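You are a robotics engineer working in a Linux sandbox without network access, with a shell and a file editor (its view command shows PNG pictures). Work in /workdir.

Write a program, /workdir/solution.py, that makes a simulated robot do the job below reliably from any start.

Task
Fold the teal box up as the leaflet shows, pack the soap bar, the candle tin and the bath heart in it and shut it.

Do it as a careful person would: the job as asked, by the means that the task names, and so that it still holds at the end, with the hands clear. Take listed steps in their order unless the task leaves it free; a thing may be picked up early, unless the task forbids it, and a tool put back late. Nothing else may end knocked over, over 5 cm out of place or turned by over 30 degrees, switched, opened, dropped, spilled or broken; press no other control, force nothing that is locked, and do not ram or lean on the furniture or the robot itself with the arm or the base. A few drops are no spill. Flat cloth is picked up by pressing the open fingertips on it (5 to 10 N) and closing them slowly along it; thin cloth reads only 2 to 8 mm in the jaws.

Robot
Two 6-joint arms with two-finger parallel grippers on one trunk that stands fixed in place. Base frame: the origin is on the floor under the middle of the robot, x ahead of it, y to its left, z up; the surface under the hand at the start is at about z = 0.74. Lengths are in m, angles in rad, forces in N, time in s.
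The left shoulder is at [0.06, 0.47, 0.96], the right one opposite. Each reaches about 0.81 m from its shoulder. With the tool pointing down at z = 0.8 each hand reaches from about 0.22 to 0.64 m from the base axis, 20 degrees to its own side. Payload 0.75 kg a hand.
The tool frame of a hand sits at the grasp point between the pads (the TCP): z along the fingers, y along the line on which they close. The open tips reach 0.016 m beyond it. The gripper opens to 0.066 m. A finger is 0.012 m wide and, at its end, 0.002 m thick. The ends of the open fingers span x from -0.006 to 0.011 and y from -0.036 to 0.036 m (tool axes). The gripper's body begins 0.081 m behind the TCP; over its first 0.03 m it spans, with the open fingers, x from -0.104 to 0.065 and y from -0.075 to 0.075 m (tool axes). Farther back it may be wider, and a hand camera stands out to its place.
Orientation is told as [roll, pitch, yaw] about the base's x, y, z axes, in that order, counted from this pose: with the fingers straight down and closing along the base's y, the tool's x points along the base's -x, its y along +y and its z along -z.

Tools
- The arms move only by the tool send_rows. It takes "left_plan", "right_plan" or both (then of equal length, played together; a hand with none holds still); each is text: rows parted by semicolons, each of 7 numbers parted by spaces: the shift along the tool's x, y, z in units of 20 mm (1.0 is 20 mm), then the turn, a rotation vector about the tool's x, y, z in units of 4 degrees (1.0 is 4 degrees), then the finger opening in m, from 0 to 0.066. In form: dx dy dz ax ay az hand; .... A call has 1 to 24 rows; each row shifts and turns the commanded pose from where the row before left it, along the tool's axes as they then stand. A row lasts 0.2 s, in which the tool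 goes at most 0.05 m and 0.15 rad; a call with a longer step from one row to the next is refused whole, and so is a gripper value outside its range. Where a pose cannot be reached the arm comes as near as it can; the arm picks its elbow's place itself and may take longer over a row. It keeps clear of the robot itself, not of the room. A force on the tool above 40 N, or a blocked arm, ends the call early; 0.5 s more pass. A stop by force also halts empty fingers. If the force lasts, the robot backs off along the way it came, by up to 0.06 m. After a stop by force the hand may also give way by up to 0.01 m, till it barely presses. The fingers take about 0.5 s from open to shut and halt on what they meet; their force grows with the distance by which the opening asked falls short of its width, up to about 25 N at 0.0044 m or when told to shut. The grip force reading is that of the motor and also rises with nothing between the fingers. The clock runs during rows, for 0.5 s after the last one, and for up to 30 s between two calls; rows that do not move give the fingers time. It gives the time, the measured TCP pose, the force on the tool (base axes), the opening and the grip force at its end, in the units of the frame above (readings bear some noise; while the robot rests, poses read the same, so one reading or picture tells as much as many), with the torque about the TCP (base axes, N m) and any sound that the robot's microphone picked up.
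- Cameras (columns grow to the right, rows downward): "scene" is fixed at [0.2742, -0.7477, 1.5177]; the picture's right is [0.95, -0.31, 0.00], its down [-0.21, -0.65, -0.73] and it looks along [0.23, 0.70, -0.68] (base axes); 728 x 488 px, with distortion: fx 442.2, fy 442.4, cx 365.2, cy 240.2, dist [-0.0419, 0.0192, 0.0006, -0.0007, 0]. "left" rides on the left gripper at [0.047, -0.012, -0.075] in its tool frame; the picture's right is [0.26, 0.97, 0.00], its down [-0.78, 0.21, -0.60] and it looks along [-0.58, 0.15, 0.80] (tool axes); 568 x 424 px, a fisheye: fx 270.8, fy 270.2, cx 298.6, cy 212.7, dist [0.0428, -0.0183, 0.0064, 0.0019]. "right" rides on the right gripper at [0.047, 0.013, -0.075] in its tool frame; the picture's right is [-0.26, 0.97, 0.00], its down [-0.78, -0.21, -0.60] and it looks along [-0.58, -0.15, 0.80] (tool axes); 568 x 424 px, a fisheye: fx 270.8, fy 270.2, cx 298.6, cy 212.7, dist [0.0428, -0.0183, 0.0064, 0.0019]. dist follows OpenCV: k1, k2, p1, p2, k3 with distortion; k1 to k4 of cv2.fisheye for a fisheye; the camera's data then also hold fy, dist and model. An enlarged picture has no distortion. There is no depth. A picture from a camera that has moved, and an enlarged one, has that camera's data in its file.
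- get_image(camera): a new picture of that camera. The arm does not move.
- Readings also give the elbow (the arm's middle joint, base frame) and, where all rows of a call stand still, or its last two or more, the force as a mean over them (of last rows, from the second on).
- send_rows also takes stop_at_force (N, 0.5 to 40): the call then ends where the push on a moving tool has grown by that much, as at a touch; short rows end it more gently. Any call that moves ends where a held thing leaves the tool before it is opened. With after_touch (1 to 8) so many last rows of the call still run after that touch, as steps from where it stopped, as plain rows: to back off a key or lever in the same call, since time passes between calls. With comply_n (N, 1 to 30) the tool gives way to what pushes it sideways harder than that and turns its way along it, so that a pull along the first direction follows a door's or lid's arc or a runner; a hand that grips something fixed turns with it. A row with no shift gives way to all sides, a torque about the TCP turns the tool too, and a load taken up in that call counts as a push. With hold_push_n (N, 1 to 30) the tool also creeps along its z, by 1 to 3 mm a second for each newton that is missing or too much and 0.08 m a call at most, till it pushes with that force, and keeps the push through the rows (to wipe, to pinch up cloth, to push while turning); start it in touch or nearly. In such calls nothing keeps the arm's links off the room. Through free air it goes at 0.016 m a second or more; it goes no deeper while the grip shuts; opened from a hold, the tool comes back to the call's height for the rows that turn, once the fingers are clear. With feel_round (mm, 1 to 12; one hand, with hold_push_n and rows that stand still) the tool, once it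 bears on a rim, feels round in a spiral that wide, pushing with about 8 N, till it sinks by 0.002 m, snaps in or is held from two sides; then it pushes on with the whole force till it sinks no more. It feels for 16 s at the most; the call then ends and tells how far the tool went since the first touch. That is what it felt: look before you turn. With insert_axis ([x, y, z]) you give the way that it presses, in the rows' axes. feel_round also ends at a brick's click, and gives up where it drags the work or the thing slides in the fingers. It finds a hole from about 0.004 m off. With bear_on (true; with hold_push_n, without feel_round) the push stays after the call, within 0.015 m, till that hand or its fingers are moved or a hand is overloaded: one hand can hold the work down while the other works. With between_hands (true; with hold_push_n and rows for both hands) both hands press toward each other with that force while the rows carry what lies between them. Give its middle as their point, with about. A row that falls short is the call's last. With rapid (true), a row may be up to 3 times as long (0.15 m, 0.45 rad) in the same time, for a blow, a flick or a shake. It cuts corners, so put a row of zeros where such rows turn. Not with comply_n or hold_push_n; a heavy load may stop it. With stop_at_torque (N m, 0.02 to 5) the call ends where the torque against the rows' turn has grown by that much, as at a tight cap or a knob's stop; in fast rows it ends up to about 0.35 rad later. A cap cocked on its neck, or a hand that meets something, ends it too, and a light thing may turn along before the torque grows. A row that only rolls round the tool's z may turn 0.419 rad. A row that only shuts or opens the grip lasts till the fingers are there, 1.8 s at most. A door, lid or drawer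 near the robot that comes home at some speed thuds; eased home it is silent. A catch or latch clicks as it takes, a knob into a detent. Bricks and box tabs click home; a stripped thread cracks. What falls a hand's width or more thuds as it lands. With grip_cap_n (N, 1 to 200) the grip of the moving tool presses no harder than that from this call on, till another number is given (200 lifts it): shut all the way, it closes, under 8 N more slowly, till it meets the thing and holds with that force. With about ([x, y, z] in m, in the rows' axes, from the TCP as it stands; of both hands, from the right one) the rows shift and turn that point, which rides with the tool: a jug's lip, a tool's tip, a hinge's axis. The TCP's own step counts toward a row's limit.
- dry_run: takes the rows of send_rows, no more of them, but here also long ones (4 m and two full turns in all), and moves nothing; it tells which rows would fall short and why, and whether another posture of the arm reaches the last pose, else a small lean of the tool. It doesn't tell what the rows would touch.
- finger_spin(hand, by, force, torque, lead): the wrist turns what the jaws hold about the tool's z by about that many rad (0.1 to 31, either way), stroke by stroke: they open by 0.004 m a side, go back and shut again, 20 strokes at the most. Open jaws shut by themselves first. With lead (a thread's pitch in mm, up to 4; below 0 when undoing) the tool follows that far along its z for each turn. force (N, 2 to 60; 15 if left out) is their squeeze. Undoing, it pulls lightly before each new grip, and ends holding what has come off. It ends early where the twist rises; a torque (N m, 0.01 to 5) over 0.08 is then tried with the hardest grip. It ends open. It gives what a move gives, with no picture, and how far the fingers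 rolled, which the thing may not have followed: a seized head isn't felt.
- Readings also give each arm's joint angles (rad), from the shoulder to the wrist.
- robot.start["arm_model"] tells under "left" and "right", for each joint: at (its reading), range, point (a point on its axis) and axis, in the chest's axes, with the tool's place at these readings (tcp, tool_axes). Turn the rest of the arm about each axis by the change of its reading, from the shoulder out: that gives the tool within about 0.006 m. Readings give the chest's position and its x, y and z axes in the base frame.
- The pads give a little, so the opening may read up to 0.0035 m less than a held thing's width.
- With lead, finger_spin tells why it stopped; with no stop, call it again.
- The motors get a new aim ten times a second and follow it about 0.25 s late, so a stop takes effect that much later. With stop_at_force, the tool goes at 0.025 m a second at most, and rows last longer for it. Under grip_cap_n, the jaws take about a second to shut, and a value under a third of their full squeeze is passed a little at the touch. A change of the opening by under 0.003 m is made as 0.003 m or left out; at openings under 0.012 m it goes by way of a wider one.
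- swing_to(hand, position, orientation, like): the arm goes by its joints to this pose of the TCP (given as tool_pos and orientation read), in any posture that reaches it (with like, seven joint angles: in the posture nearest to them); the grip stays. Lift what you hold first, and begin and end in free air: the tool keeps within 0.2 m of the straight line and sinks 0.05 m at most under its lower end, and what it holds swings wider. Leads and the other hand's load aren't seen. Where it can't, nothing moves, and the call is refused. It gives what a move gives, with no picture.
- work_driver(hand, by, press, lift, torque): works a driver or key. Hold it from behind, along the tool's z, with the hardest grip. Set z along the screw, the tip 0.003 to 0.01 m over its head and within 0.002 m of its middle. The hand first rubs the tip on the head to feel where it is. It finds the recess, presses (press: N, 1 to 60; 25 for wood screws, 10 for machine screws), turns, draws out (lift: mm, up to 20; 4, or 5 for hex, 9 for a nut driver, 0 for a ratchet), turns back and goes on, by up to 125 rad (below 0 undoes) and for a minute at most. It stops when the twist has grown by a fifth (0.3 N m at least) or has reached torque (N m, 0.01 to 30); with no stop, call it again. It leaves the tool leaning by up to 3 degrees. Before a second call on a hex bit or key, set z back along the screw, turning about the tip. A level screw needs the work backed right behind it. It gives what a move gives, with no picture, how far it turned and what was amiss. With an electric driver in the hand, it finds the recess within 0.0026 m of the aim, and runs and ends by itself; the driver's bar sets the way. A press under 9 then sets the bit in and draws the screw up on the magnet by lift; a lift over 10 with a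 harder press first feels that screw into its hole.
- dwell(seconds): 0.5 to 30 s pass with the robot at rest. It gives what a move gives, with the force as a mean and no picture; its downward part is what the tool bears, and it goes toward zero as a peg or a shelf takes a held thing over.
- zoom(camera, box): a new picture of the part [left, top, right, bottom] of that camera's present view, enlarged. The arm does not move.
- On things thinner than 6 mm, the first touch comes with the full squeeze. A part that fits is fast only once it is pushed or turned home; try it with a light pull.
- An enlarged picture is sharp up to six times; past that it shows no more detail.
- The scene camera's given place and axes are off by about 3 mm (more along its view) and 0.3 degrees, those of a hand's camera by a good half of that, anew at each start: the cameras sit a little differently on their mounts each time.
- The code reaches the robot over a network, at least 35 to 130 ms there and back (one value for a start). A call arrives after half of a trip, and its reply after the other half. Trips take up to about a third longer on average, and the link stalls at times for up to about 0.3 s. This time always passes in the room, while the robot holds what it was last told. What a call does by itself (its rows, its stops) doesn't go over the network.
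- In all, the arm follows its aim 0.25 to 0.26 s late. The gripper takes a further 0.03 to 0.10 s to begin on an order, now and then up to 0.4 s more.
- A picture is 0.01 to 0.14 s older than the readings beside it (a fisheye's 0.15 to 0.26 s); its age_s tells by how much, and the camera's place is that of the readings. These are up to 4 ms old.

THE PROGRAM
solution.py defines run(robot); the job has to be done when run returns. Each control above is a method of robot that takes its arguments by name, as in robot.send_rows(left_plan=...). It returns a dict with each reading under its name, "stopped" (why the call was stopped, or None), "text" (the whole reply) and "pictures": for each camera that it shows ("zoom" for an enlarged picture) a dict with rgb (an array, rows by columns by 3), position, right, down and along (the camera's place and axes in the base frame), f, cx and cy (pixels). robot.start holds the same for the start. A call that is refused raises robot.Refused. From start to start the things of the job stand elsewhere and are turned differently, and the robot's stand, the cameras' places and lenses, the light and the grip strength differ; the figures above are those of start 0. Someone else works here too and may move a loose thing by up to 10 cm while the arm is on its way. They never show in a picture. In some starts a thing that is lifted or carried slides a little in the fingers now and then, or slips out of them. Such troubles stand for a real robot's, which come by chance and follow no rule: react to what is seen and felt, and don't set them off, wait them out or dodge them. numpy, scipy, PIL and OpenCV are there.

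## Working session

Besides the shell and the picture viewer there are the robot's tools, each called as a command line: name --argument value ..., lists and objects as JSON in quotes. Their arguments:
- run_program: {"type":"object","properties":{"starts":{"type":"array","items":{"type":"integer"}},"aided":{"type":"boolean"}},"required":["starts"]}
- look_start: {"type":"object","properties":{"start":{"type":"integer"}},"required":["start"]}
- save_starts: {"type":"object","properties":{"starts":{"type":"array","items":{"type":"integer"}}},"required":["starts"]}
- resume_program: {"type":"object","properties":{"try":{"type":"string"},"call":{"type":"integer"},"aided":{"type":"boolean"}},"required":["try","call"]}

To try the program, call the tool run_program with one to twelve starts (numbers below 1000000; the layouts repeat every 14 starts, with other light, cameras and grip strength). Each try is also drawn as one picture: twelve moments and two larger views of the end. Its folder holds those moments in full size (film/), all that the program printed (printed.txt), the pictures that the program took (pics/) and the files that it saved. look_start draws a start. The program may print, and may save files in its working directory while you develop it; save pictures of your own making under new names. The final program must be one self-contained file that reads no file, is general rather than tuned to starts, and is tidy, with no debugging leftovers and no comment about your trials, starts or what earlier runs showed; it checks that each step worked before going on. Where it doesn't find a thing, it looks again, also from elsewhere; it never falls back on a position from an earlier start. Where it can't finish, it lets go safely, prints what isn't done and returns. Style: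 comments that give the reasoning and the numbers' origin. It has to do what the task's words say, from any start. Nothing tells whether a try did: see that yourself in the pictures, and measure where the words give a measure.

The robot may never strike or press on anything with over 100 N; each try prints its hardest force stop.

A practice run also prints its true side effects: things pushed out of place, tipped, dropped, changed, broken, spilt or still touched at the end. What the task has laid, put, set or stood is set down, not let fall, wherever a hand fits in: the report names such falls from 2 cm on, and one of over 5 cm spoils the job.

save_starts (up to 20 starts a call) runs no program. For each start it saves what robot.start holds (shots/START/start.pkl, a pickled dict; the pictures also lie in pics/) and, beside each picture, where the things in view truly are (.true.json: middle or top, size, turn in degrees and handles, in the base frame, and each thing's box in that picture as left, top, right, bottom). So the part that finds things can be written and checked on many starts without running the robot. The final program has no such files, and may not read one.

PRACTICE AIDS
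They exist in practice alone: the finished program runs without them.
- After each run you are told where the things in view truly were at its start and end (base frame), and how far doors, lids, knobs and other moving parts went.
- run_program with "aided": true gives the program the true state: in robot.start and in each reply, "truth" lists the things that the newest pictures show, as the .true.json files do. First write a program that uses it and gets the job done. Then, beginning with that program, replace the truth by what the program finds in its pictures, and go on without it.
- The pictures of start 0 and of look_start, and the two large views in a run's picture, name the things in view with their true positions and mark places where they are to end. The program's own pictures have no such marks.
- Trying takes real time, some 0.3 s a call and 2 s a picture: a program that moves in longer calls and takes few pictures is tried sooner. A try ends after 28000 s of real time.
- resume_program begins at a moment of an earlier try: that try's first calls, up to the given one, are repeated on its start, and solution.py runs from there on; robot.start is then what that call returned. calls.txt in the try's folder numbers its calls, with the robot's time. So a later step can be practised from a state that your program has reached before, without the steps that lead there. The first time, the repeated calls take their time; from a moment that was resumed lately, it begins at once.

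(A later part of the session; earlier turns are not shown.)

```bash
cd /workdir && sed -n 300,570p new/e_hands.py
```

```text
        def down(gap, force, inward=0.):
            return pose.moved(-out * inward - UP * 0.003).opened(gap).pushing(pose.p, -UP * force)

        self.rig.move({hand: down(0.026, 5, 0.008)}, rest=3)
        for force, cap in ((2, FULL), (20, FULL), (10, 8), (4, 8)):
            self.rig.move({hand: down(0, force)}, rest=5, cap=cap)
        self.let_up(helper)
        if not self.rig.clicks:
            # The pinch has carried the tabs past their slots: let them spring back, and press on the wall's top.
            self.rig.move({hand: down(0.0125, 0)}, rest=3, cap=FULL, learn=False)
            self.box = self.box.folded(self.expected)
            ridge = ridge + out * ((self.arms[hand].tip() - crease) @ out + 0.0033)
            over = self.across(ridge, R)
            self.travel({helper: over.moved(UP * 0.025 - out * 0.05)})
            self.rig.move({helper: [over.moved(UP * 0.012 - out * 0.02), over.above(0.008)]})
            for force in (8, 16, 25):
                if not self.rig.clicks:
                    self.rig.move({helper: self.across(ridge, R, force)}, rest=4)
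            self.let_up(helper)
        self.rig.move({hand: pose.slack().opened(0.04)}, rest=3, cap=FULL)
        self.let_up(hand)

    # ------------------------------------------------------------ back wall and lid

    def lift_lid(self):
        """Pinch the flap and swing the lid up once, so that it stays high enough for a finger to get under it."""
        hand, helper = self.lid_hand, self.front_hand

        def swing(choice, totals, gap):
            # The back wall's crease takes two thirds of the swing.
            boxes = [self.box.folded(back=0.65 * total, lid=0.35 * total) for total in totals]
            return [tip_at(box.at('flap', 0, 337), closing(box.axes('flap')[:, 2], *choice, -box.axes('flap')[:, 1]), gap)
                    for box in boxes]

        start, peak = self.box['back'] + self.box['lid'], 60
        options = [Option(abs(lean) / 60, swing((lean, flip), (start, peak / 2, peak), 0.03), (lean, flip))
                   for lean in LEANS for flip in (1, -1)]
        choice, held = self.best_pair(hand, options, self.holds(helper, [('floor', 0, v) for v in (20, 0, -20)]),
                                      None, ('flap',))
        first, hold = swing(choice, [start], 0.03)[0], self.holding(*held)
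        self.approach({hand: first.moved(-first.R[:, 2] * 0.05), helper: hold.above(0.08)})
        self.expected = {'back': 12, 'lid': 0}
        self.rig.move({hand: first, helper: hold.above(0.003)})
        self.rig.move({hand: first, helper: hold})
        self.rig.move({hand: first.opened(0)}, rest=5, cap=GENTLE)
        self.rig.move({hand: swing(choice, np.linspace(start + 5, peak, 8), 0)}, rest=4, learn=False)
        self.rig.move({hand: swing(choice, np.linspace(peak - 8, 20, 5), 0)}, learn=False)
        last = swing(choice, [20], 0.04)[0]
        self.rig.move({hand: last}, rest=3, cap=FULL, learn=False)
        self.rig.move({hand: last.moved(-last.R[:, 2] * 0.05)}, learn=False)
        self.let_up(helper)

    def behind_lid(self, choice, totals, force=2):
        """A fingertip on the lid's outside; pushed there, the back wall rises first and then the lid tips over."""
        path = []
        for total in totals:
            back = np.interp(total, [0, 55, 110], [0, 36, 90])
            box = self.box.folded(back=back, lid=total - back)
            normal, R = box.axes('lid')[:, 2], pointing(choice[0], np.interp(total, [110, 180], [58, 40]), choice[1])
            # Under a low lid the hand fits only at its end; later the finger slides in, to make room for the other.
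            point = box.at('lid', 0, np.interp(total, [112, 145], [298, 215]), -1.5)
            point -= normal * 0.0052 * abs(normal @ R[:, 0])
            path.append(tip_at(point, R).pushing(point, normal * force))
        return path

    def push_lid(self, peak, rolls):
        """Push back wall and lid up to a sum of `peak` degrees, with the other hand clamping the front wall."""
        hand, helper = self.lid_hand, self.front_hand
        ahead, start = self.box.crease('front')[1], self.box['back'] + self.box['lid']
        ways = [(aside, (compass(ahead) + aside, roll)) for aside in range(-30, 31, 15) for roll in rolls]
        choice = self.best(hand, [Option(abs(aside) / 100, self.behind_lid(way, [start - 5, 60, 110, peak]), way)
                                  for aside, way in ways], Box(self.box.pose))
        ridge = self.box.at('floor', 0, -88, 54)
        clamps = [(abs(aside) / 100 + (58 - lean) / 50, self.across(ridge, pointing(compass(-ahead) + aside, lean, roll), 18))
                  for aside in range(-30, 31, 15) for lean in (50, 58) for roll in (0, 45, -45, 90, -90)]
        clamp = self.best(helper, [Option(dislike, [pose], pose) for dislike, pose in clamps],
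                          self.box.folded(back=90, lid=62), FRONT)
        first = self.behind_lid(choice, [start - 5], 0)[0]
        away = first.moved(-ahead * 0.06)
        self.approach({hand: away.above(0.06 if start < 30 else 0), helper: clamp.above(0.06)})
        self.expected = {'back': 36, 'lid': 7}
        self.rig.move({hand: away, helper: clamp.above(0.006)})
        self.rig.move({helper: clamp}, rest=1)
        self.rig.move({hand: [first] + self.behind_lid(choice, np.linspace(start, peak, 12))})
        return choice, clamp

    def raise_back(self):
        choice, _ = self.push_lid(112, (0, 90, -90))
        self.rig.wait(4)
        back = self.behind_lid(choice, np.linspace(105, 45, 7), 0)
        self.rig.move({self.lid_hand: back + [back[-1].moved(self.box.axes('floor')[:, 1] * 0.05)]}, learn=False)
        self.let_up(self.front_hand)

    def astride(self, flip, lid, flap, depth, gap=0.052):
        """One fingertip on the lid, the other on the flap, `depth` mm from its crease."""
        box = self.box.folded(back=90, lid=lid, flap=flap)
        on_flap, along_lid = box.at('flap', 0, 315.6 + depth, -1.5), -box.axes('lid')[:, 1]
        to_lid = box.at('lid', 0, 315.6, -1.5) - on_flap
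        to_lid -= along_lid * (to_lid @ along_lid)
        line = unit(to_lid + along_lid * np.sqrt(gap ** 2 - to_lid @ to_lid))
        return tip_at(on_flap, closing(line, 0, flip), gap, line).pushing(on_flap, box.axes('flap')[:, 2] * 3 * (flap > 80))

    def shut(self):
        """Bring the lid down and tuck the flap in, which then holds it by springing against the front wall.

        The flap clears that wall only when bent past 100 degrees. Pushing it so would open the back wall, so the lid
        hand backs that while the other takes the lid's front corner between its jaws.
        """
        hand, helper = self.lid_hand, self.front_hand
        ahead, flap = self.box.crease('front')[1], self.box['flap']
        steps = [(62, flap - 25, 33, 0.062), (68, flap - 10, 33, 0.056), (70, flap, 33), (70, max(85, flap), 33),
                 (71, 106, 32), (75, 106, 28), (80, 104, 22)]
        choice, clamp = self.push_lid(150, (90, -90))
        self.box = self.box.folded(back=90, lid=58)
        self.expected = {'back': 88, 'lid': 91, 'flap': 89}
        self.rig.move({helper: [clamp.above(0.012), clamp.moved(UP * 0.04 + ahead * 0.07)]}, learn=False)
        flip = self.best(helper, [Option(0, [self.astride(flip, *step) for step in steps], flip) for flip in (1, -1)],
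                         touch=PANELS)
        path = [self.astride(flip, *step) for step in steps]
        self.travel({helper: path[0].above(0.035)})
        self.rig.move({helper: path[0]}, speed=0.05)
        R = pointing(choice[0], 50, choice[1])
        point = self.box.at('back', 0, 130, -1.5) - ahead * 0.0052 * abs(ahead @ R[:, 0])
        backstop = tip_at(point, R).pushing(point, ahead * 2)
        self.rig.move({hand: [self.arms[hand].goal().moved(UP * 0.015 - ahead * 0.02),
                              backstop.moved(UP * 0.045 - ahead * 0.03), backstop.moved(-ahead * 0.015)]}, learn=False)
        self.rig.move({hand: backstop}, speed=0.04, rest=1)
        for part in (path[1:3], path[3:5], path[5:6], path[6:]):
            self.rig.move({helper: part}, speed=0.04, rest=3)
        # With one fingertip on the front wall's top, the other cannot press the lid in deeper than level.
        R, wall = closing(-ahead, 0, np.sign(path[0].R[:, 1] @ -ahead)), self.box.at('floor', 0, -87, 53)
        for height, force in ((0.005, 4), (0, 15)):
            level = tip_at(wall + UP * height, R, 0.052, -ahead).pushing(wall - ahead * 0.052, -UP * force)
            self.rig.move({helper: level}, speed=0.04, rest=3)
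        self.rig.wait(4)
        self.box = self.box.folded(self.expected)
        self.let_up(helper)
        self.rig.move({hand: backstop.moved(-ahead * 0.03)}, learn=False)

    # ------------------------------------------------------------ the gifts

    def plan_carry(self, name, found, place, line, hands=HANDS):
        """Cost, hand and poses to take a gift and to put it at a place, there closing along `line` if one is given."""
        gift, plans = GIFTS[name], []

        def grip(point, along, lean, flip, gap):
            R = closing(along, lean, flip)
            return tip_at(point + UP * (0.004 + corner_drop(R)), R, gap)

        hands = [hand for hand in hands if found.point[1] * SIGN[hand] > -0.1] or hands
        for hand, taken, lean, flip in itertools.product(hands, found.lines, range(-24, 25, 8), (1, -1)):
            for laid in [taken] if line is None else [line, -line]:
                take, put = grip(found.point, taken, lean, flip, OPEN), grip(place, laid, lean, flip, gift.width + 0.008)
                # Once over the gift, the hand had better not turn round.
                dislike = abs(lean) / 60 + 0.3 * take.apart(self.arms[hand].goal())[1] * self.hovers(hand, found.point)
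                plans.append((self.cost(hand, Option(dislike, [take, put], None), touch=(name,),
                                        avoid=[self.arms[other(hand)].goal()]), hand, take, put))
        return min(plans, key=lambda plan: plan[0])

    def hovers(self, hand, point):
        return np.linalg.norm(self.arms[hand].goal().p - point) < 0.17

    def is_free(self, name, spot, room):
        """Whether a gift can stand at a spot with so much room to the other gifts, the box and the table's edge."""
        room += GIFTS[name].radius
        return min(self.from_gifts(spot, (name,)), self.box.distance(spot), self.on_table(spot),
                   self.from_leaflet(spot), spot[0] - STAND[0]) > room

    def sight(self, hand, name, pose):
        """Look at a gift from over a pose. Gives the view, and whether the gift lay where it was believed to."""
        self.travel({hand: pose.opened(OPEN).above(TABLE + 0.11 - pose.p[2])})
        view, believed = self.picture(hand), self.gifts.pop(name).point
        seen = find_gift(view, name, believed)
        if seen is None:
            raise Trouble(f'the {name} is not where it was')
        self.gifts[name] = seen
        return view, np.linalg.norm(seen.point - believed) < 0.015

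    def better_spot(self, name, place, line, cost):
        """A spot close by to which a gift can be slid, and from which it is much easier to carry; or None."""
        found, half = self.gifts[name], GIFTS[name].width / 2
        for far in (0.04, 0.07, 0.1):
            ways = [found.point + far * np.r_[cos_sin(angle), 0] for angle in range(0, 360, 30)]
            plans = [(self.plan_carry(name, found._replace(point=spot), place, line)[0], spot) for spot in ways
                     if self.is_free(name, spot, half - GIFTS[name].radius)
                     and self.from_gifts((spot + found.point) / 2, (name,)) > half]
            lowest, spot = min(plans, key=lambda plan: plan[0], default=(cost, None))
            if lowest < min(cost - 1, 1 + 20 * far):
                return spot
        return None

    def drag(self, name, spot):
        """Slide a gift with a fingertip on its top; shut fingers reach further than jaws that have to be square to it."""
        hand = 'left' if self.gifts[name].point[1] > 0 else 'right'

        def path(R):
            tops = np.linspace(self.gifts[name].point, spot, 4) + UP * (GIFTS[name].height + corner_drop(R))
            return [tip_at(top, R).pushing(top, -UP * 5) for top in tops]

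        R = self.best(hand, [Option(dislike, path(R)[::3], R) for dislike, R in finger_ways(hand, spot)], touch=(name,))
        if self.sight(hand, name, path(R)[0])[1]:
            self.rig.move({hand: path(R)[0].above(0.03)}, rest=2)
            self.rig.move({hand: path(R)[0].above(0.003)})
            self.rig.move({hand: path(R)[:1] + path(R)}, speed=0.04, rest=1)
            self.let_up(hand)
            self.gifts[name] = self.gifts[name]._replace(point=spot)

    def grips(self, hand, name):
        return self.arms[hand].width > 0.7 * GIFTS[name].width and self.arms[hand].squeeze > 3

    def carry(self, name, place, line=None):
        cost, hand, take, put = self.plan_carry(name, self.gifts[name], place, line)
        spot = self.better_spot(name, place, line, cost) if cost > 1.8 else None
        if spot is not None:
            return self.drag(name, spot)
        arm = self.arms[hand]
        for _ in range(4):
            view, still = self.sight(hand, name, take)
            if line is not None:
                self.check_box(view)
            cost, _, take, put = self.plan_carry(name, self.gifts[name], place, line, [hand])
            if still:
                break
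        self.travel({hand: take.above(0.07)})
        self.rig.move({hand: take.above(0.033)})
        # Only a little way at first, so that a finger that lands on the gift does not press hard.
        for height, allowed in ((GIFTS[name].height - 0.013, 0.005), (0, 0.008)):
            self.rig.move({hand: take.above(height)}, speed=0.06, learn=False)
            if arm.tool().p[2] > take.p[2] + height + allowed:
                raise Trouble(f'a finger came down on the {name}')
        self.rig.move({hand: take.opened(0)}, rest=6, cap=GENTLE, learn=False)
        if not self.grips(hand, name):
            raise Trouble(f'the jaws missed the {name}')
        del self.gifts[name]
        try:
            self.set_down(hand, name, put, line is not None)
        except Trouble:
            if self.grips(hand, name):
                self.set_down(hand, name, take, False)
            raise
        # The picture has the last word, as a gift may have slid in the fingers.
        self.gifts[name] = find_gift(self.picture(hand), name, place) or Find(place, [put.R[:, 1]], 1.)

    def set_down(self, hand, name, put, check_box):
        """Bring the held gift to a pose, just over the height of the walls, lower it until it stands and let go."""
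        def check():
            if not self.grips(hand, name):
                raise Trouble(f'the {name} slipped out of the fingers')

        arm, put = self.arms[hand], put.opened(0)
        self.rig.move({hand: arm.goal().above(max(0, put.p[2] + 0.075 - arm.goal().p[2]))}, learn=False, carrying=True)
        check()
        self.travel({hand: put.above(0.075)}, GIFTS[name].radius)
        check()
        if check_box:
            view, reach = self.picture(hand), GIFTS[name].radius + 0.008
            for height in (0, GIFTS[name].height):
                view.ignore(arm.tip() + [np.r_[np.multiply(cos_sin(x), reach), height] for x in range(0, 360, 20)])
            self.check_box(view)
        self.rig.move({hand: put.above(0.01)}, carrying=True)
        self.rig.move({hand: put.above(0.001)}, speed=0.03, rest=1, learn=False, carrying=True)
        check()
        self.rig.move({hand: put.opened(arm.width + 0.008)}, rest=2, cap=FULL, learn=False)
        self.let_up(hand)
```

```bash
cd /workdir && cat new/f_job.py
```

```text
# ---------------------------------------------------------------- the job

# Where the floor's middle should lie: the far side wall is in reach only with the blank drawn in, and the near one
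# is clear of the robot's base plate only with it pushed out again.
DRAWN_IN, PUSHED_OUT = 0.35, 0.385
# Room for the blank and the fingers round it, and for a hand behind the lid: (half width, least v, greatest v) in mm.
WORK_AREA, BEHIND_LID = [(137, -147, 310), (88, -215, 358)], (80, 358, 480)
# Looks at the flat blank that set every joint differently: (x, y) from its middle, z, heading, lean, roll.
CALIBRATION = [(-0.04, 0.15, 0.90, 40, 10, 0), (-0.04, 0.15, 0.84, 80, 30, -50), (0, 0.13, 0.83, 30, 30, 50),
               (-0.06, 0.16, 0.84, 60, 5, -70), (-0.02, 0.14, 0.82, 70, 20, 70), (-0.03, 0.14, 0.86, 50, 25, 0)]
# Further views of each hand's half of the table: x, y, z, heading, lean.
SURVEY = [(0.36, 0.42, 1.0, 70, 5), (0.33, 0.30, 1.04, 0, 0), (0.45, 0.25, 1.04, 40, 0), (0.33, 0.14, 1.06, 20, 0),
          (0.36, 0.45, 1.04, -20, 0)]
LOCKED = {'front': 90, 'top': 87, 'inner': 93, 'sideL': 91, 'sideR': 91, 'front earL': 90, 'front earR': 90}


class Step(NamedTuple):
    name: str
    station: float
    slack: float      # how far from there the box may lie
    done: object
    action: object
    will_do: object = None     # a lesser result that is accepted when trying again does not help


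class Job(Hands):
    def __init__(self, rig):
        super().__init__(rig)
        self.worked = set()       # creases that may no longer be flat
        self.locked = False
        self.packed = {}          # name: (u, v) in the box
        self.finished = []
        self.count = Counter()
        self.stations = {}

    # ------------------------------------------------------------ looking

    def calibrate(self, views):
        """Find the blank, and from views of it the true angles of the joints and the true places of the cameras."""
        sightings, box = [], None

        def take_in(new):
            for view in new:
                view.posed(self.rig)
                sighting = box and (sight_blank(view, box) or sight_blank(view, search_box([view], box, 0.06, 8)))
                if not sighting:
                    # The blank lies across in front of the robot, its lid to the left or to the right.
                    both = [sight_blank(view, search_box([view], Box([0.38, 0, yaw]), 0.24, 88)) for yaw in (0, np.pi)]
                    sighting = max((x for x in both if x and x.support > 100), key=lambda x: x.support, default=None)
                sightings.extend([sighting] if sighting else [])
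            return adjust(self.rig, sightings)[0] if sightings else None

        self.box = (box := take_in(views)) or self.box
        self.park()
        views += [self.rig.picture(name) for name in ('scene', *HANDS)]
        self.box = (box := take_in(views[-3:])) or self.box
        middle = np.clip(self.box.at('floor', 0, 50)[:2], [0.36, -0.08], [0.43, 0.08])
        for x, y, z, heading, lean, roll in CALIBRATION:
            self.rig.move({hand: Pose(np.r_[middle + [x, s * y], z], pointing(-s * heading, lean, s * roll), OPEN)
                           for hand, s in SIGN.items()}, speed=0.15, rest=1)
            views += [self.rig.picture(hand) for hand in HANDS]
            box = take_in(views[-2:])
        if sightings:
            sightings = [x for x, misfit in zip(sightings, adjust(self.rig, sightings)[1]) if misfit < 3]
        if min(sum(x.view.name == hand for x in sightings) for hand in HANDS) < 5:
            raise Trouble('the flat blank was not seen well enough')
        self.box = adjust(self.rig, sightings)[0]
        for view in views:
            view.posed(self.rig)
        self.leaflet = find_leaflet(views[:6], self.box) or find_leaflet(views, self.box)
        for view in views if self.leaflet else ():
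            view.ignore(self.leaflet.outline())
        self.table = table_map(views)
        self.assign_hands()
        self.note_gifts(views[:6])

    def assign_hands(self):
        self.lid_hand = 'left' if self.box.axes('floor')[1, 1] > 0 else 'right'
        self.front_hand, self.near = other(self.lid_hand), -SIGN[self.lid_hand]
        self.stations = {x: self.choose_station(x) for x in (DRAWN_IN, PUSHED_OUT)}

    def park(self):
        """Both hands up from their work and home."""
        low = {hand: arm.goal().above(TABLE + 0.106 - arm.goal().p[2]) for hand, arm in self.arms.items()
               if arm.goal().p[2] < TABLE + 0.1}
        if low:
            self.rig.move(low, speed=0.15, learn=False)
        self.travel({hand: self.home(hand) for hand in HANDS})

    def track(self, views, before):
        """The box that fits the views best: as the last operation should have left it, or else as it was."""
        names = [name for name in PANELS if name in self.expected]
        doubts = {name: 40 if name in names else 6 for name in PANELS
                  if name in self.worked and not (self.locked and name in LOCKED)}

        def fit(box):
            box = fit_box(views, box, {})
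            return fit_box(views, scan_creases(views, box, names * 2), doubts)

        def badness(box):
            return wrongness(views, box)

        box = fit(self.box)
        if badness(box) > 0.01:
            starts = [self.box, before]
            box = min([box, fit(before)] + [fit(search_box(views, x, 0.14, 40)) for x in starts], key=badness)
        if badness(box) > 0.01:
            names = list(doubts)
            box = min(box, fit(box), key=badness)
        return box, badness(box)

    def look(self):
        """Bring the belief about the box and the gifts up to date."""
        before = self.box
        self.worked |= set(self.expected)
        self.box = self.box.folded(self.expected)
        self.park()
        views = [self.picture(hand) for hand in HANDS]
        box, wrong = self.track(views, before)
        for place in SURVEY[1:4]:
            if wrong > 0.025:
                self.box = box
                views = self.survey(place) + [self.picture('scene')]
                box, wrong = self.track(views, before)
                self.park()
        if wrong > 0.05:
            raise Stuck('the box cannot be made out any more')
        self.expected = {}
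        self.move_packed(box)
        self.note_gifts(views)

    def move_packed(self, box):
        self.box = box
        for name, spot in self.packed.items():
            self.gifts[name] = self.gifts[name]._replace(point=box.at('floor', *spot, 1.5))

    def survey(self, place):
        x, y, z, heading, lean = place
        self.travel({hand: Pose(np.array([x, s * y, z]), pointing(-s * heading, lean), OPEN) for hand, s in SIGN.items()})
        return [self.picture(hand) for hand in HANDS]

    def note_gifts(self, views):
        """Take over the nearest sight of each loose gift. Tells whether one has come near the box."""
        came = False
        for name in GIFTS.keys() - self.packed.keys():
            finds = [x for x in (find_gift(view, name) for view in views) if x and (x.range < 0.45 or name not in self.gifts)]
            if finds:
                old, self.gifts[name] = self.gifts.get(name), min(finds, key=lambda x: x.range)
                moved = old is None or np.linalg.norm(old.point - self.gifts[name].point) > 0.02
                came |= moved and self.in_the_way(name, self.gifts[name].point, [self.box])
        return came

    def find_gifts(self):
        self.note_gifts([self.picture('scene')])
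        for place in SURVEY:
            if len(self.gifts) < len(GIFTS):
                self.note_gifts(self.survey(place))

    # ------------------------------------------------------------ making room

    def choose_station(self, x):
        """The pose nearest to x, square to the robot, with the blank clear of the leaflet and its floor on the table."""
        square = self.box.pose[2] + wrap((0 if self.lid_hand == 'left' else np.pi) - self.box.pose[2])
        # When the box is pushed out, its far side wall is up, with the ears splayed outward.
        far = 'RL'[self.near > 0]
        shape = Box([0, 0, 0], {'side' + far: 90, 'front ear' + far: -40, 'back ear' + far: -40} if x > DRAWN_IN else {})

        def cost(change):
            box = shape.placed([x + change[0], change[1] - 0.015 * SIGN[self.lid_hand], square + np.radians(change[2])])
            supported = self.on_table(np.array([box.at('floor', 60 * self.near, v) for v in (-60, 60)])).min()
            return (np.square(np.divide(change, (0.015, 0.03, 6))).sum() + 300 * max(0, 0.02 - supported)
                    + 500 * max(0, 0.024 - self.from_leaflet(box.corners()).min())), box.pose

        changes = itertools.product(np.arange(-0.05, 0.051, 0.005), (-0.02, 0, 0.02), range(-9, 10, 3))
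        return min(map(cost, changes), key=lambda x: x[0])[1]

    def in_the_way(self, name, point, boxes, spare=0.):
        """Whether a gift lies where the blank or the hands need room, with the box at these places and at its last."""
        last = self.box.placed(self.stations[PUSHED_OUT])
        for box, (half, low, high) in [*itertools.product([*boxes, last], WORK_AREA), (last, BEHIND_LID)]:
            u, v = box.local(point)
            if np.hypot(max(0, abs(u) - half), max(0, low - v, v - high)) / 1000 < GIFTS[name].radius + 0.025 + spare:
                return True
        return False

    def clear_away(self, name, boxes):
        """Set a gift down at the nearest free spot that an upright hand reaches."""
        found = self.gifts[name]
        base = shoulder('left' if found.point[1] > 0 else 'right')
        spots = sorted((spot for spot in GRID[::8, ::8].reshape(-1, 3) if 0.22 < np.linalg.norm((spot - base)[:2]) < 0.56),
                       key=lambda spot: np.linalg.norm(spot - found.point))
        for room in (0.04, 0.025, 0.015):
            for spot in spots:
                if self.is_free(name, spot, room) and not self.in_the_way(name, spot, boxes, room / 2):
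                    return self.carry(name, spot)
        raise Stuck(f'there is no free spot for the {name}')

    def preparation(self, step):
        """What has to be done before a step can be, if anything."""
        if len(self.gifts) < len(GIFTS):
            return self.find_gifts,
        goal = self.stations[step.station]
        goal[2] = self.box.pose[2] + wrap(goal[2] - self.box.pose[2])
        slack = np.clip(self.from_leaflet(self.box.placed(goal).corners()).min() - 0.01, 0.014, step.slack)
        shift = (np.abs(goal - self.box.pose) > [slack, 1.5 * step.slack, 5 * step.slack]).any()
        if not step.name.startswith('pack'):
            boxes = [self.box.placed(pose) for pose in np.linspace(self.box.pose, goal, 4 if shift else 1)]
            boxes.append(self.box.placed(goal))
            for name in GIFTS:
                if name not in self.packed and self.in_the_way(name, self.gifts[name].point, boxes):
                    return self.clear_away, name, boxes
        if shift:
            return (self.shift_tray if self.locked else self.slide), goal
        return None

    # ------------------------------------------------------------ the steps

    def fold_panel(self, name, pry_at, sweep_at, spots, peak, rest):
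        if self.box[name] < 8:
            self.pry(self.lid_hand, name, pry_at)
        else:
            # A crease keeps about 0.6 of its fold, so one that has come out short is taken that much further.
            more = (rest - self.box[name]) / 0.6 if self.box[name] > rest - 30 else 0
            self.sweep(name, sweep_at, spots, min(peak + more, 150 if 'side' in name else 174), rest)

    def fold_front(self):
        if sum(self.box[name] for name in FRONT) < 7:
            self.pry(self.front_hand, 'top', [0], roll=44)
        else:
            self.roll_front()

    def front_locked(self):
        """Unlocked, the three creases spring back by far more than these bounds."""
        if self.box['front'] > 80 and abs(self.box['top'] + self.box['inner'] - 180) < 30:
            self.locked, self.box = True, self.box.folded(LOCKED)
        return self.locked

    def fold_back(self):
        # A finger fits under the lid once its end is 35 mm high.
        if self.box.at('lid', 0, 315)[2] < TABLE + 0.035:
            self.lift_lid()
        else:
            self.raise_back()

    def spot(self, name):
        u, v = GIFTS[name].spot
        return self.box.at('floor', u * self.near, v, 1.5)

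    def pack(self, name):
        self.carry(name, self.spot(name), self.box.axes('floor')[:, 0 if GIFTS[name].across else 1])

    def is_packed(self, name, tolerance):
        if name in self.gifts and np.linalg.norm((self.gifts[name].point - self.spot(name))[:2]) < tolerance:
            self.packed[name] = self.box.local(self.gifts[name].point)
        return name in self.packed

    def steps(self):
        """The leaflet's steps. Wings and flap get their creases while the lid still lies on the table."""
        def crease(name, least, action, station=PUSHED_OUT, slack=0.03):
            return Step('fold the ' + name, station, slack, lambda: self.box[name] >= least, action,
                        lambda: self.box[name] >= least - 12)

        def panel(name, least, *how, **where):
            return crease(name, least, lambda: self.fold_panel(name, *how), **where)

        near, far = ('R', 'L')[::self.near]
        inward = {'R': -1, 'L': 1}
        steps = [panel('side' + side, 85, pry_at, [20, 40], [('floor', 45 * inward[side], v) for v in (-20, -50)],
                       142, 93, station=station, slack=0.014)
                 for side, pry_at, station in ((far, [60, 40, 75], DRAWN_IN), (near, [20, 50, 75], PUSHED_OUT))]
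        for name in (end + side for end in ('back ear', 'front ear') for side in (far, near)):
            steps.append(crease(name, 78, lambda name=name: self.fold_ear(name, 160 if self.box[name] > 55 else 149)))
        steps.append(Step('roll the front wall', PUSHED_OUT, 0.03, self.front_locked, self.fold_front))
        for side in (near, far):
            spots = [('lid', 40 * inward[side], 160), ('lid', 0, 160), ('back', 0, 120)]
            steps.append(panel('wing' + side, 86, [10, 30], [0], spots, 172, 94))
        steps.append(panel('flap', 58, [0, 30, -30], [0], [('lid', 0, 160), ('back', 0, 120)], 127, 69))
        steps.append(Step('raise the back wall', PUSHED_OUT, 0.035, lambda: self.box['back'] + self.box['lid'] > 28,
                          self.fold_back, lambda: self.box['back'] + self.box['lid'] > 15))
        for name in GIFTS:
            steps.append(Step('pack the ' + name, PUSHED_OUT, 0.045, lambda name=name: self.is_packed(name, 0.009),
                              lambda name=name: self.pack(name), lambda name=name: self.is_packed(name, 0.02)))
        steps.append(Step('shut the lid', PUSHED_OUT, 0.045, lambda: self.box['lid'] > 84 and self.box['back'] > 80, self.shut))
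        return steps

    def back_off(self):
        """Drop every push, let go of the card and draw the hands back along their fingers."""
        for arm in self.arms.values():
            arm.halt(arm.width)
        loose = {hand: arm.tool().opened(min(OPEN, arm.width + 0.01) if arm.width > 0.001 else 0)
                 for hand, arm in self.arms.items()}
        self.rig.move(loose, rest=2, learn=False, cap=FULL)
        low = {hand: pose.moved(-pose.R[:, 2] * 0.06 + UP * 0.02) for hand, pose in loose.items() if pose.p[2] < 0.98}
        if low:
            self.rig.move(low, learn=False)

    def attempt(self, action, *arguments):
        """Do one operation and look at what came of it."""
        for action, arguments in [(action, arguments)] + [(self.back_off, ())] * 3:
            try:
                action(*arguments)
                self.alarms *= action == self.back_off
                return self.look()
            except Trouble as trouble:
                print(f'Backing off: {trouble}.')
        raise Stuck('the hands cannot get clear')

    def work(self):
        start = self.rig.robot.start['pictures']
        views = [View(name, start[name], self.arms.get(name)) for name in ('scene', *HANDS)]
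        for _ in range(3):
            if self.lid_hand is None:
                self.attempt(self.calibrate, views)
                views = []
        if self.lid_hand is None:
            raise Stuck('the flat blank was not found')
        self.carry_on()

    def carry_on(self):
        for step in self.steps()[len(self.finished):]:
            while not (step.done() or self.count[step.name] >= 4 and step.will_do and step.will_do()):
                first = self.preparation(step)
                self.count[(step.name, 'preparing') if first else step.name] += 1
                if self.count[step.name] > 7 or self.count[step.name, 'preparing'] > 10:
                    raise Stuck(f'could not {step.name}')
                self.attempt(*(first or [step.action]))
            self.finished.append(step.name)


def run(robot):
    job = Job(Rig(robot))
    try:
        job.work()
        print('The box is folded, packed and shut.')
    except Stuck as reason:
        print(f'Giving up: {reason}.')
        try:
            job.back_off()
            job.park()
        except Trouble as trouble:
            print(f'The hands stay where they are: {trouble}.')
        print('Not done:', ', '.join(step.name for step in job.steps()[len(job.finished):]))
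```

```bash
cd /workdir && cat dev2.py && cat build2.py && cat S M L && cat view2.py && cat lib2.py && ls runs | tail -20 && nproc && free -g
```

```text
# ======== development hooks (not part of the final program)
import base64, sys, os, pickle, types, time, traceback, zlib
np.set_printoptions(precision=1, suppress=True, linewidth=220)
NAMES={'teal box':'floor','teal box lid':'lid','teal box inner wall':'inner','teal box back wall':'back','teal box front wall':'front','teal box wall top':'top','teal box right side':'sideR','teal box left side':'sideL','teal box right lid wing':'wingR','teal box left lid wing':'wingL','teal box right front ear':'front earR','teal box left front ear':'front earL','teal box right back ear':'back earR','teal box left back ear':'back earL','teal box lid flap':'flap'}
_mod=types.ModuleType('solmod'); sys.modules['solmod']=_mod
for _c in (Pose,Box,Chain,Row,Arm,Rig,Find,Leaflet,Job,View,Sighting): _c.__module__='solmod'; setattr(_mod,_c.__name__,_c)
class D: n=0; t=0.; truth={}; job=None; saving=True; oracle=False; sense={}
def log(*a,f='log.txt'):
    s=' '.join(str(x) for x in a)+'\n'
    open(f,'a').write(s)
    if f=='log.txt': open('moves.txt','a').write('== '+s)
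def short(n): return n.replace('front ear','fe').replace('back ear','be').replace('side','s').replace('wing','w')
def who(k=2):
    fr=sys._getframe(k); return '%s:%d'%(fr.f_code.co_name,fr.f_lineno)
def print(*a): log('PRINT #%d'%D.n,*a); __builtins__['print'](*a) if isinstance(__builtins__,dict) else __builtins__.print(*a)
def wrap_method(cls,name):
    def deco(f):
        old=getattr(cls,name); setattr(cls,name,lambda *a,**k: f(old,*a,**k)); return f
    return deco
@wrap_method(Rig,'call')
def _(old,self,tool,**k):
    class Spy:
        Refused=self.robot.Refused
        def __getattr__(s,name):
            def f(**kk):
                D.n+=1; r=getattr(rb,name)(**kk); D.t=r.get('time',D.t); D.reply=r
                D.truth.update({t['name']:dict(t,n=D.n) for t in r.get('truth') or [] if 'pictures' in r and r['pictures']})
                D.now={NAMES[t['name']]:t['now'] for t in r.get('truth') or [] if 'now' in t and t['name'] in NAMES}
                for line in r['text'].split('\n'):
                    if line.startswith('heard'): log('   #%d'%D.n,line[:110],f='moves.txt' if 'click' in line else 'log.txt')
                if r.get('stopped'): log('   #%d stop:'%D.n,r['stopped'][:130],f='moves.txt')
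                return r
            return f
    rb=self.robot; self.robot=Spy()
    try: return old(self,tool,**k)
    finally: self.robot=rb
@wrap_method(Rig,'move')
def _(old,self,paths,*a,**k):
    w=who(3)
    try: old(self,paths,*a,**k)
    finally:
        s=''
        for h in paths:
            arm=self.arms[h]; b=D.job.box; tip=arm.tip()
            s+=' | %s uvz %s err %s F %s w %.1f sq %.0f'%(h[0],np.r_[b.local(tip),(tip[2]-TABLE)*1000].round().astype(int),((arm.tool().p-arm.goal().p)*1000).round().astype(int),arm.force.round().astype(int),arm.width*1000,arm.squeeze)
        log('#%d %s'%(D.n,w)+s,*['%s %.0f'%(short(n),D.now[n]) for n in D.job.expected if n in D.now],f='moves.txt')
@wrap_method(Rig,'picture')
def _(old,self,name):
    v=old(self,name); v.n=D.n
    if D.saving:
        p=D.reply['pictures'][name]
        pickle.dump(dict(pic=dict(p,rgb=cv2.imencode('.png',p['rgb'])[1]),name=name,camera=tuple(v.camera[:2]),q=getattr(v,'q',None),lens=getattr(v,'lens',None),truth=D.reply.get('truth'),box=(D.job.box.pose,D.job.box.angles),leaflet=D.job.leaflet,width=self.arms[name].width if name!='scene' else 0,by=who(4)),open('v%04d_%s.pkl'%(D.n,name[0]),'wb'))
    return v
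def tight(job,hand,path,*a,**k):
    m=job.margins(hand,path,*a,**k); return ' '.join('%s=%.2f'%(n.replace(' ','_'),x) for n,x in m.items() if x<0.35),min(m.values())
@wrap_method(Planner,'best')
def _(old,self,hand,options,*a,**k):
    c=old(self,hand,options,*a,**k); o=[x for x in options if x.choice is c][0]; s,m=tight(self,hand,o.path,*a,**k)
    if s: log('   plan',who(3),hand[0],s,f='log.txt' if m<0.1 else 'moves.txt')
    return c
@wrap_method(Planner,'best_pair')
def _(old,self,hand,options,helpers,box=None,touch=(),helper_touch=()):
    a,b=old(self,hand,options,helpers,box,touch,helper_touch); A=[x for x in options if x.choice is a][0]; B=[x for x in helpers if x.choice is b][0]
    for h,o,t,av in ((hand,A,touch,B.path),(other(hand),B,helper_touch,None)):
        s,m=tight(self,h,o.path,box,t,av)
        if s: log('   plan',who(3),h[0],s,f='log.txt' if m<0.1 else 'moves.txt')
    return a,b
@wrap_method(Hands,'plan_carry')
def _(old,self,name,*a):
    r=old(self,name,*a); s,m=tight(self,r[1],r[2:],touch=(name,),avoid=[self.arms[other(r[1])].goal()])
    if s and who(3).startswith('carry'): log('   plan',who(3),r[1][0],s,f='log.txt' if m<0.1 else 'moves.txt')
    return r
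@wrap_method(Planner,'route')
def _(old,self,goals,held=0.):
    lack,legs=old(self,goals,held)
    if lack>0.002 or len(legs)>1: log('   route',who(4),'lack %.1f legs %d'%(lack*1000,len(legs)),f='log.txt' if lack>0.004 else 'moves.txt')
    return lack,legs
@wrap_method(Hands,'drag')
def _(old,self,name,spot): log('   drag',name,self.gifts[name].point[:2]*1000,spot[:2]*1000); old(self,name,spot)
_wrongness=wrongness
def wrongness(views,box):
    w=0. if D.oracle else _wrongness(views,box); c=who()
    if not c.startswith('badness'): log('   #%d wrongness %.3f'%(D.n,w),who(3),f='log.txt' if w>0.02 else 'moves.txt')
    return w
@wrap_method(Job,'track')
def _(old,self,*a):
    box,w=old(self,*a); D.wrong=w
    if w>0.025: log('   #%d track wrong %.3f'%(D.n,w))
    return box,w
def truth_of_box(box,T):
    N={NAMES[n]:t for n,t in T.items() if n in NAMES}; B=box.folded({n:t['now'] for n,t in N.items() if 'now' in t})
    names=[n for n in N if not n.startswith('wing')]
    if len(names)<3: return None,N
    mid=lambda n:(PANELS[n].outline.min(0)+PANELS[n].outline.max(0))*500
    A=np.array([B.local(B.at(n,*mid(n)[:2]))/1000 for n in names]); Bt=np.array([N[n]['centre'][:2] for n in names])
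    a,b=A-A.mean(0),Bt-Bt.mean(0); yaw=np.arctan2((a[:,0]*b[:,1]-a[:,1]*b[:,0]).sum(),(a*b).sum())
    return B.placed(np.r_[Bt.mean(0)-turn(UP*yaw)[:2,:2]@A.mean(0),yaw]),N
def gifts_line(job,T):
    return ' '.join('%s(%.0f,%.0f)%s'%(n.split()[0],*f.point[:2]*1000,'e%.0f'%(1000*np.linalg.norm(f.point[:2]-T[n]['centre'][:2])) if n in T else '') for n,f in job.gifts.items())
@wrap_method(Job,'look')
def _(old,self):
    ex=dict(self.expected); before=self.box; n0=D.n; D.wrong=0; old(self)
    T={k:t for k,t in D.truth.items() if t['n']>n0}; B,N=truth_of_box(self.box,T); b=self.box
    s='  look #%d %.0fs (%.0f,%.0f,%.1f) w%.3f'%(D.n,D.t,*b.pose[:2]*1000,np.degrees(b.pose[2]),D.wrong)
    if B: s+=' e(%.0f,%.0f,%.1f)'%(*(b.pose-B.pose)[:2]*1000,np.degrees(wrap(b.pose[2]-B.pose[2])))
    for n in PANELS:
        if n in ex or abs(b[n]-before[n])>6 or (B and abs(b[n]-B[n])>7 and not (self.locked and n in LOCKED)): s+=' %s %.0f'%(short(n),b[n])+('/%.0f'%B[n] if B and n in N else '')
    key={n:f.point for n,f in self.gifts.items()}
    if key.keys()!=D.sense.keys() or any(np.linalg.norm(key[n]-D.sense[n])>0.012 for n in key) or any(n in T and np.linalg.norm(key[n][:2]-T[n]['centre'][:2])>0.012 for n in key): s+=' '+gifts_line(self,T); D.sense=key
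    log(s)
@wrap_method(Job,'attempt')
def _(old,self,action,*a):
    if D.saving and self.lid_hand:
        rb=self.rig.robot; self.rig.robot=None; t=self.table; self.table=(t/CELL).clip(0,255).astype(np.uint8)
        open('cp%04d.pkl'%D.n,'wb').write(zlib.compress(pickle.dumps((self,D.n)))); self.rig.robot=rb; self.table=t
    log('#%d'%D.n,self.steps()[len(self.finished)].name if self.lid_hand else '',action.__name__ if action.__name__!='<lambda>' else '',*[x if isinstance(x,str) else x*[1000,1000,57.3] for x in a if isinstance(x,(str,np.ndarray))])
    c=time.process_time(); old(self,action,*a)
    log('   cpu %.1f'%(time.process_time()-c),f='moves.txt')
    if STOP and STOP in self.finished+[self.steps()[len(self.finished)].name]*bool(self.steps()[len(self.finished)].done()): raise SystemExit
@wrap_method(Job,'calibrate')
def _(old,self,views):
    old(self,views)
    if D.oracle: return
    for h,a in self.arms.items(): log('  ',h,'off',np.degrees(a.offset),'mount',a.mount[:3]*1000,np.degrees(a.mount[3:]),f='moves.txt')
    log('   leaflet',self.leaflet and '%.0f,%.0f,%.0f'%(*self.leaflet.foot[:2]*1000,compass(self.leaflet.axes[:,0])-90))
_adjust=adjust
def adjust(rig,s):
    b,m=_adjust(rig,s); log('   adjust',len(s),[x.support for x in s],m,f='moves.txt'); return b,m
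@wrap_method(Job,'__init__')
def _(old,self,rig): old(self,rig); D.job=self
_run=run
def run(robot):
    D.now={}
    try:
        if STATE:
            job,D.n=pickle.loads(zlib.decompress(base64.b64decode(STATE))); job.rig.robot=robot; job.table=job.table.astype(np.float32)*CELL; D.job=job
            if 'patch' in globals(): patch(job)
            try: job.carry_on(); print('done')
            except Stuck as e: print('stuck',e)
        else: _run(robot)
    except SystemExit: log('stopped on purpose')
    except Exception: log(traceback.format_exc())
    log('end #%d %.0f s'%(D.n,D.t),dict((k,v) for k,v in D.job.count.items() if v>2))
"""build2.py [final] [cp=FILE] [stop=STEP] [extra=FILE]"""
import sys,base64,glob
a=dict(x.split('=') if '=' in x else (x,1) for x in sys.argv[1:])
s='\n\n'.join(open(f).read().strip('\n')+'\n' for f in sorted(glob.glob('/workdir/new/[a-f]_*.py')))
if 'final' not in a:
    s+=open('/workdir/dev2.py').read()+'STATE=%r\nSTOP=%r\n'%(base64.b64encode(open(a['cp'],'rb').read()) if 'cp' in a else None,a.get('stop'))
    if 'extra' in a: s+=open(a['extra']).read()
compile(s,'solution.py','exec'); open(a.get('out','/workdir/solution.py'),'w').write(s)
#!/usr/bin/env python3
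"""S run_dir [from_call] : one line per operation"""
import sys,re,glob
for d in sorted(glob.glob('/workdir/runs/%s*'%sys.argv[1])):
    lo=int(sys.argv[2]) if len(sys.argv)>2 else 0; hi=int(sys.argv[3]) if len(sys.argv)>3 else 9999; out=[]; n=0
    print('---',d[14:])
    for l in open(d+'/log.txt').read().split('\n'):
        if l.startswith('#'): n=int(l[1:].split()[0]); out.append([n,re.sub('fold the | the|clear_away|fold_','',l).strip()])
        elif out: out[-1][1]+=' ¦ '+re.sub(r'look #\d+ \d+s |w0.00\d|PRINT |Backing off: |\(the readings.*','',l.strip()).replace('  ',' ')
    for n,l in out:
        if lo<=n<=hi: print(l[:420])
#!/bin/bash
# M run from to
cat /workdir/runs/$1*/moves.txt | awk -v a=$2 -v b=$3 '{if(match($0,/#[0-9]+/)) n=substr($0,RSTART+1,RLENGTH-1)+0; if(n>=a&&n<=b) print}' | sed 's/  */ /g; s/\[ /[/g; s/ uvz//g; s/ err / e/g; s/ F / F/g; s/ sq / q/g' | cut -c1-${4:-170}
#!/bin/bash
cd /workdir; cat $(ls -d runs/* | tail -1)/log.txt | cut -c1-${1:-230}
"""view2.py cols width files... : sheet of saved views with the believed box drawn in (o = overlay of errors)"""
from lib2 import *
import sys,types
_m=types.ModuleType('solmod'); sys.modules['solmod']=_m
for c in (Pose,Box,Chain,Row,Arm,Rig,Find,Leaflet,Job,View,Sighting): setattr(_m,c.__name__,c)
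def load(f):
    d=pickle.load(open(f,'rb')); d['pic']['rgb']=cv2.imdecode(d['pic']['rgb'],1); v=View(d['name'],d['pic']); v.lens=d['lens']
    if d['lens'] is not None: v.known*=1-cv2.dilate(v.fingers(d.get('width',OPEN))&(v.light<0.4),disc(3))
    v.camera=Pose(*d['camera']); v.d=d; v.box=Box(*d['box'])
    if d['leaflet']: v.ignore(d['leaflet'].outline())
    return v
def overlay(v,box,plain=False):
    im=(255*(v.d['pic']['rgb'][...,::-1]/255.)**0.75).astype(np.uint8).copy()
    if plain: return im
    s=silhouette(v,box); im[s^cv2.erode(s.astype(np.uint8),disc(1)).astype(bool)]=(0,255,255)
    im[(thick(s!=(v.teal>0.5),2)*v.known)>0]=(255,0,255); return im
if __name__=='__main__':
    c=int(sys.argv[1]); w=int(sys.argv[2]); plain='plain' in sys.argv; run=sorted(glob.glob('runs/*%s*'%([a[4:] for a in sys.argv if a.startswith('run=')]+[''])[0]))[-1]
    fs=sum([sorted(glob.glob('%s/v%04d_*.pkl'%(run,int(g)))) for g in sys.argv[3:] if g.isdigit()],[]); h=int(w*424/568)
    W=np.zeros((h*((len(fs)+c-1)//c),w*c,3),np.uint8)
    for i,f in enumerate(fs):
        v=load(f); im=cv2.resize(overlay(v,v.box,plain),(w,h),interpolation=cv2.INTER_AREA)
        cv2.putText(im,f.split('/')[-1][:-4],(3,16),0,0.55,(0,0,255),2); W[i//c*h:i//c*h+h,i%c*w:i%c*w+w]=im
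    cv2.imwrite('pics/s.png',W)
import glob,os
exec(''.join(open(f).read() for f in sorted(glob.glob('/workdir/new/[a-f]_*.py'))))
import pickle,json,time
np.set_printoptions(precision=1,suppress=True,linewidth=200)
def start_of(k): return pickle.load(open(f'/workdir/shots/{k}/start.pkl','rb'))
def truth_of(k):
    T={}
    for f in glob.glob(f'/workdir/shots/{k}/pics/*.true.json'):
        d=json.load(open(f)); d=d if isinstance(d,list) else d.get('things',d)
        T.update({t['name']:t for t in d})
    return T
class Still:
    class Refused(Exception): pass
    def __init__(s,k): s.start=start_of(k)
043_start4
044_start4
045_start4
046_start4
047_start4
048_start4
049_start4
050_start4
051_start4
052_start3
052_start4
052_start8
053_start0
053_start1
053_start11
053_start2
053_start5
053_start6
053_start7
053_start9
2
               total        used        free      shared  buff/cache   available
Mem:               3           0           3           0           0           3
Swap:              0           0           0
```

```bash
cd /workdir && for s in 7 11 9 2; do ./S 053_start$s | grep -n -i "roll\|front wall" | cut -c1-400; done
```

```text
17:#216 roll front wall front ¦ (380,18,177.6) e(2,1,-0.5) top 11/0 inner 2/15
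18:#229 roll front wall front ¦ #259 heard: thud ¦ (376,97,142.1) e(3,0,-0.5) front 50/50 top 59/37 inner 50/74
19:#261 roll front wall  bath heart ¦ (376,97,142.0) e(3,-0,-0.5) top 55/37 inner 53/74 soap(636,252)e8 candle(580,-343)e1 bath(385,378)e9
20:#279 roll front wall slide [385.  15. 180.] ¦ (392,33,165.6) e(1,-0,-0.5) top 58/37 inner 53/74 feR 81/88 feL 80/88
21:#289 roll front wall slide [385.  15. 180.] ¦ (395,24,171.9) e(1,0,-0.4) top 56/37 inner 55/74 feR 78/88 feL 76/88
22:#299 roll front wall front ¦ #307 stopped in row 13 (left hand): the force on the tool passed its limit at 40 N  ¦ (395,14,172.1) e(3,0,-1.0) front 52/52 top 22/36 inner 87/71 feR 78/92 feL 74/88
23:#314 roll front wall front ¦ #323 stopped in row 2 (left hand): the force on the tool passed its limit at 40 N  ¦ (392,2,173.3) e(3,1,-0.6) front 53/52 top 8/36 inner 99/71 feR 76/92 feL 74/88
24:#330 roll front wall front ¦ #359 heard: thud ¦ (399,64,156.7) e(2,-1,-0.6) front 51/52 top 30/38 inner 85/74 feR 75/88 feL 75/88
25:#361 roll front wall slide [385.  15. 180.] ¦ (396,29,167.0) e(3,-0,-0.8) top 30/38 inner 84/74 feR 75/88 feL 75/88
26:#373 roll front wall slide [385.  15. 180.] ¦ (398,22,171.7) e(2,-0,-0.7) top 30/38 inner 85/74 feR 75/88 feL 74/88
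27:#383 roll front wall front ¦ #391 stopped in row 13 (left hand): the force on the tool passed its limit at 40 N  ¦ (396,12,172.5) e(3,1,-0.6) front 53/52 top 21/37 inner 86/70 feR 75/92 feL 74/88
28:#398 roll front wall front ¦ #407 stopped in row 2 (left hand): the force on the tool passed its limit at 41 N  ¦ (392,-0,173.6) e(2,-0,-0.8) front 53/53 top 17/37 inner 91/70 feR 75/92 feL 73/88 ¦ #414 Giving up: could not roll the front wall. ¦ #416 Not done: roll the front wall, fold the wingR, fold the wingL, fold the flap, raise the back wall, pack the soap bar, pack the candle tin, pack t
17:#221 roll front wall front ¦ (364,-19,-0.9) e(-7,2,0.2) top 19/0 inner -2/18
18:#234 roll front wall front ¦ (362,-5,2.1) e(-6,2,0.1) front 54/52 top 19/36 inner 94/75
19:#269 roll front wall front ¦ #278 stopped in row 2 (right hand): the force on the tool passed its limit at 40 N  ¦ (358,9,0.5) e(-6,2,0.2) front 53/52 top 12/35 inner 97/72 feR 81/89
20:#285 roll front wall front ¦ #294 stopped in row 2 (right hand): the force on the tool passed its limit at 42 N  ¦ (355,26,-1.1) e(-8,4,-0.1) front 55/52 top -12/35 inner 102/71 feR 78/89
21:#301 roll front wall slide [385. -15.  -0.] ¦ (380,-14,-1.1) e(-8,1,0.1) top -12/35 inner 99/71 feR 72/89 candle(582,-304)e7 soap(325,570)e7 bath(548,371)e13
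22:#313 roll front wall front ¦ #322 stopped in row 4 (right hand): the force on the tool passed its limit at 44 N  ¦ (380,3,-2.4) e(-8,3,0.1) front 53/53 top 8/35 inner 100/70 feR 76/89 feL 83/92
23:#329 roll front wall front ¦ #337 stopped in row 13 (right hand): the force on the tool passed its limit at 40 N  ¦ (381,16,-3.8) e(-8,2,-0.3) front 55/53 top 16/34 inner 87/69 feR 75/89 feL 84/92
24:#344 roll front wall front ¦ #374 heard: thud ¦ (381,-57,19.6) e(-6,9,0.3) front 46/52 top 29/30 inner 82/75 feR 74/88 feL 81/88 candle(583,-303)e7 soap(325,570)e7 bath(549,381)e14
25:#376 roll front wall slide [385. -15.  -0.] ¦ (390,-32,12.4) e(-8,3,0.6) feR 69/88 feL 78/88 candle(583,-304)e7 soap(325,570)e7 bath(548,372)e13
26:#386 roll front wall slide [385. -15.  -0.] ¦ (394,-22,5.9) e(-6,2,0.3) feR 68/88 feL 74/88 ¦ #396 Giving up: could not roll the front wall. ¦ #398 Not done: roll the front wall, fold the wingL, fold the wingR, fold the flap, raise the back wall, pack the soap bar, pack the candle tin, pack the bath heart, shut the lid ¦ end #398 824 s {('fold the sideR', 'preparing'): 4, 'fold the sideR': 3, '
19:#239 roll front wall front ¦ (388,6,180.1) e(-0,-3,-0.2) top 13/0 inner -2/17
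20:#252 roll front wall front ¦ (390,7,179.2) e(-1,-4,-0.0) front 91/90 top 80/70 inner 97/108
18:#229 roll front wall front ¦ (382,13,182.2) e(2,1,-0.1) top 7/0 inner 5/16 bath(574,277)e9 soap(426,308)e17 candle(530,-503)e2
19:#242 roll front wall front ¦ (380,15,180.2) e(0,0,0.2) front 91/90 top 72/81 inner 95/98 bath(574,277)e8 soap(426,308)e17 candle(530,-503)e2
```

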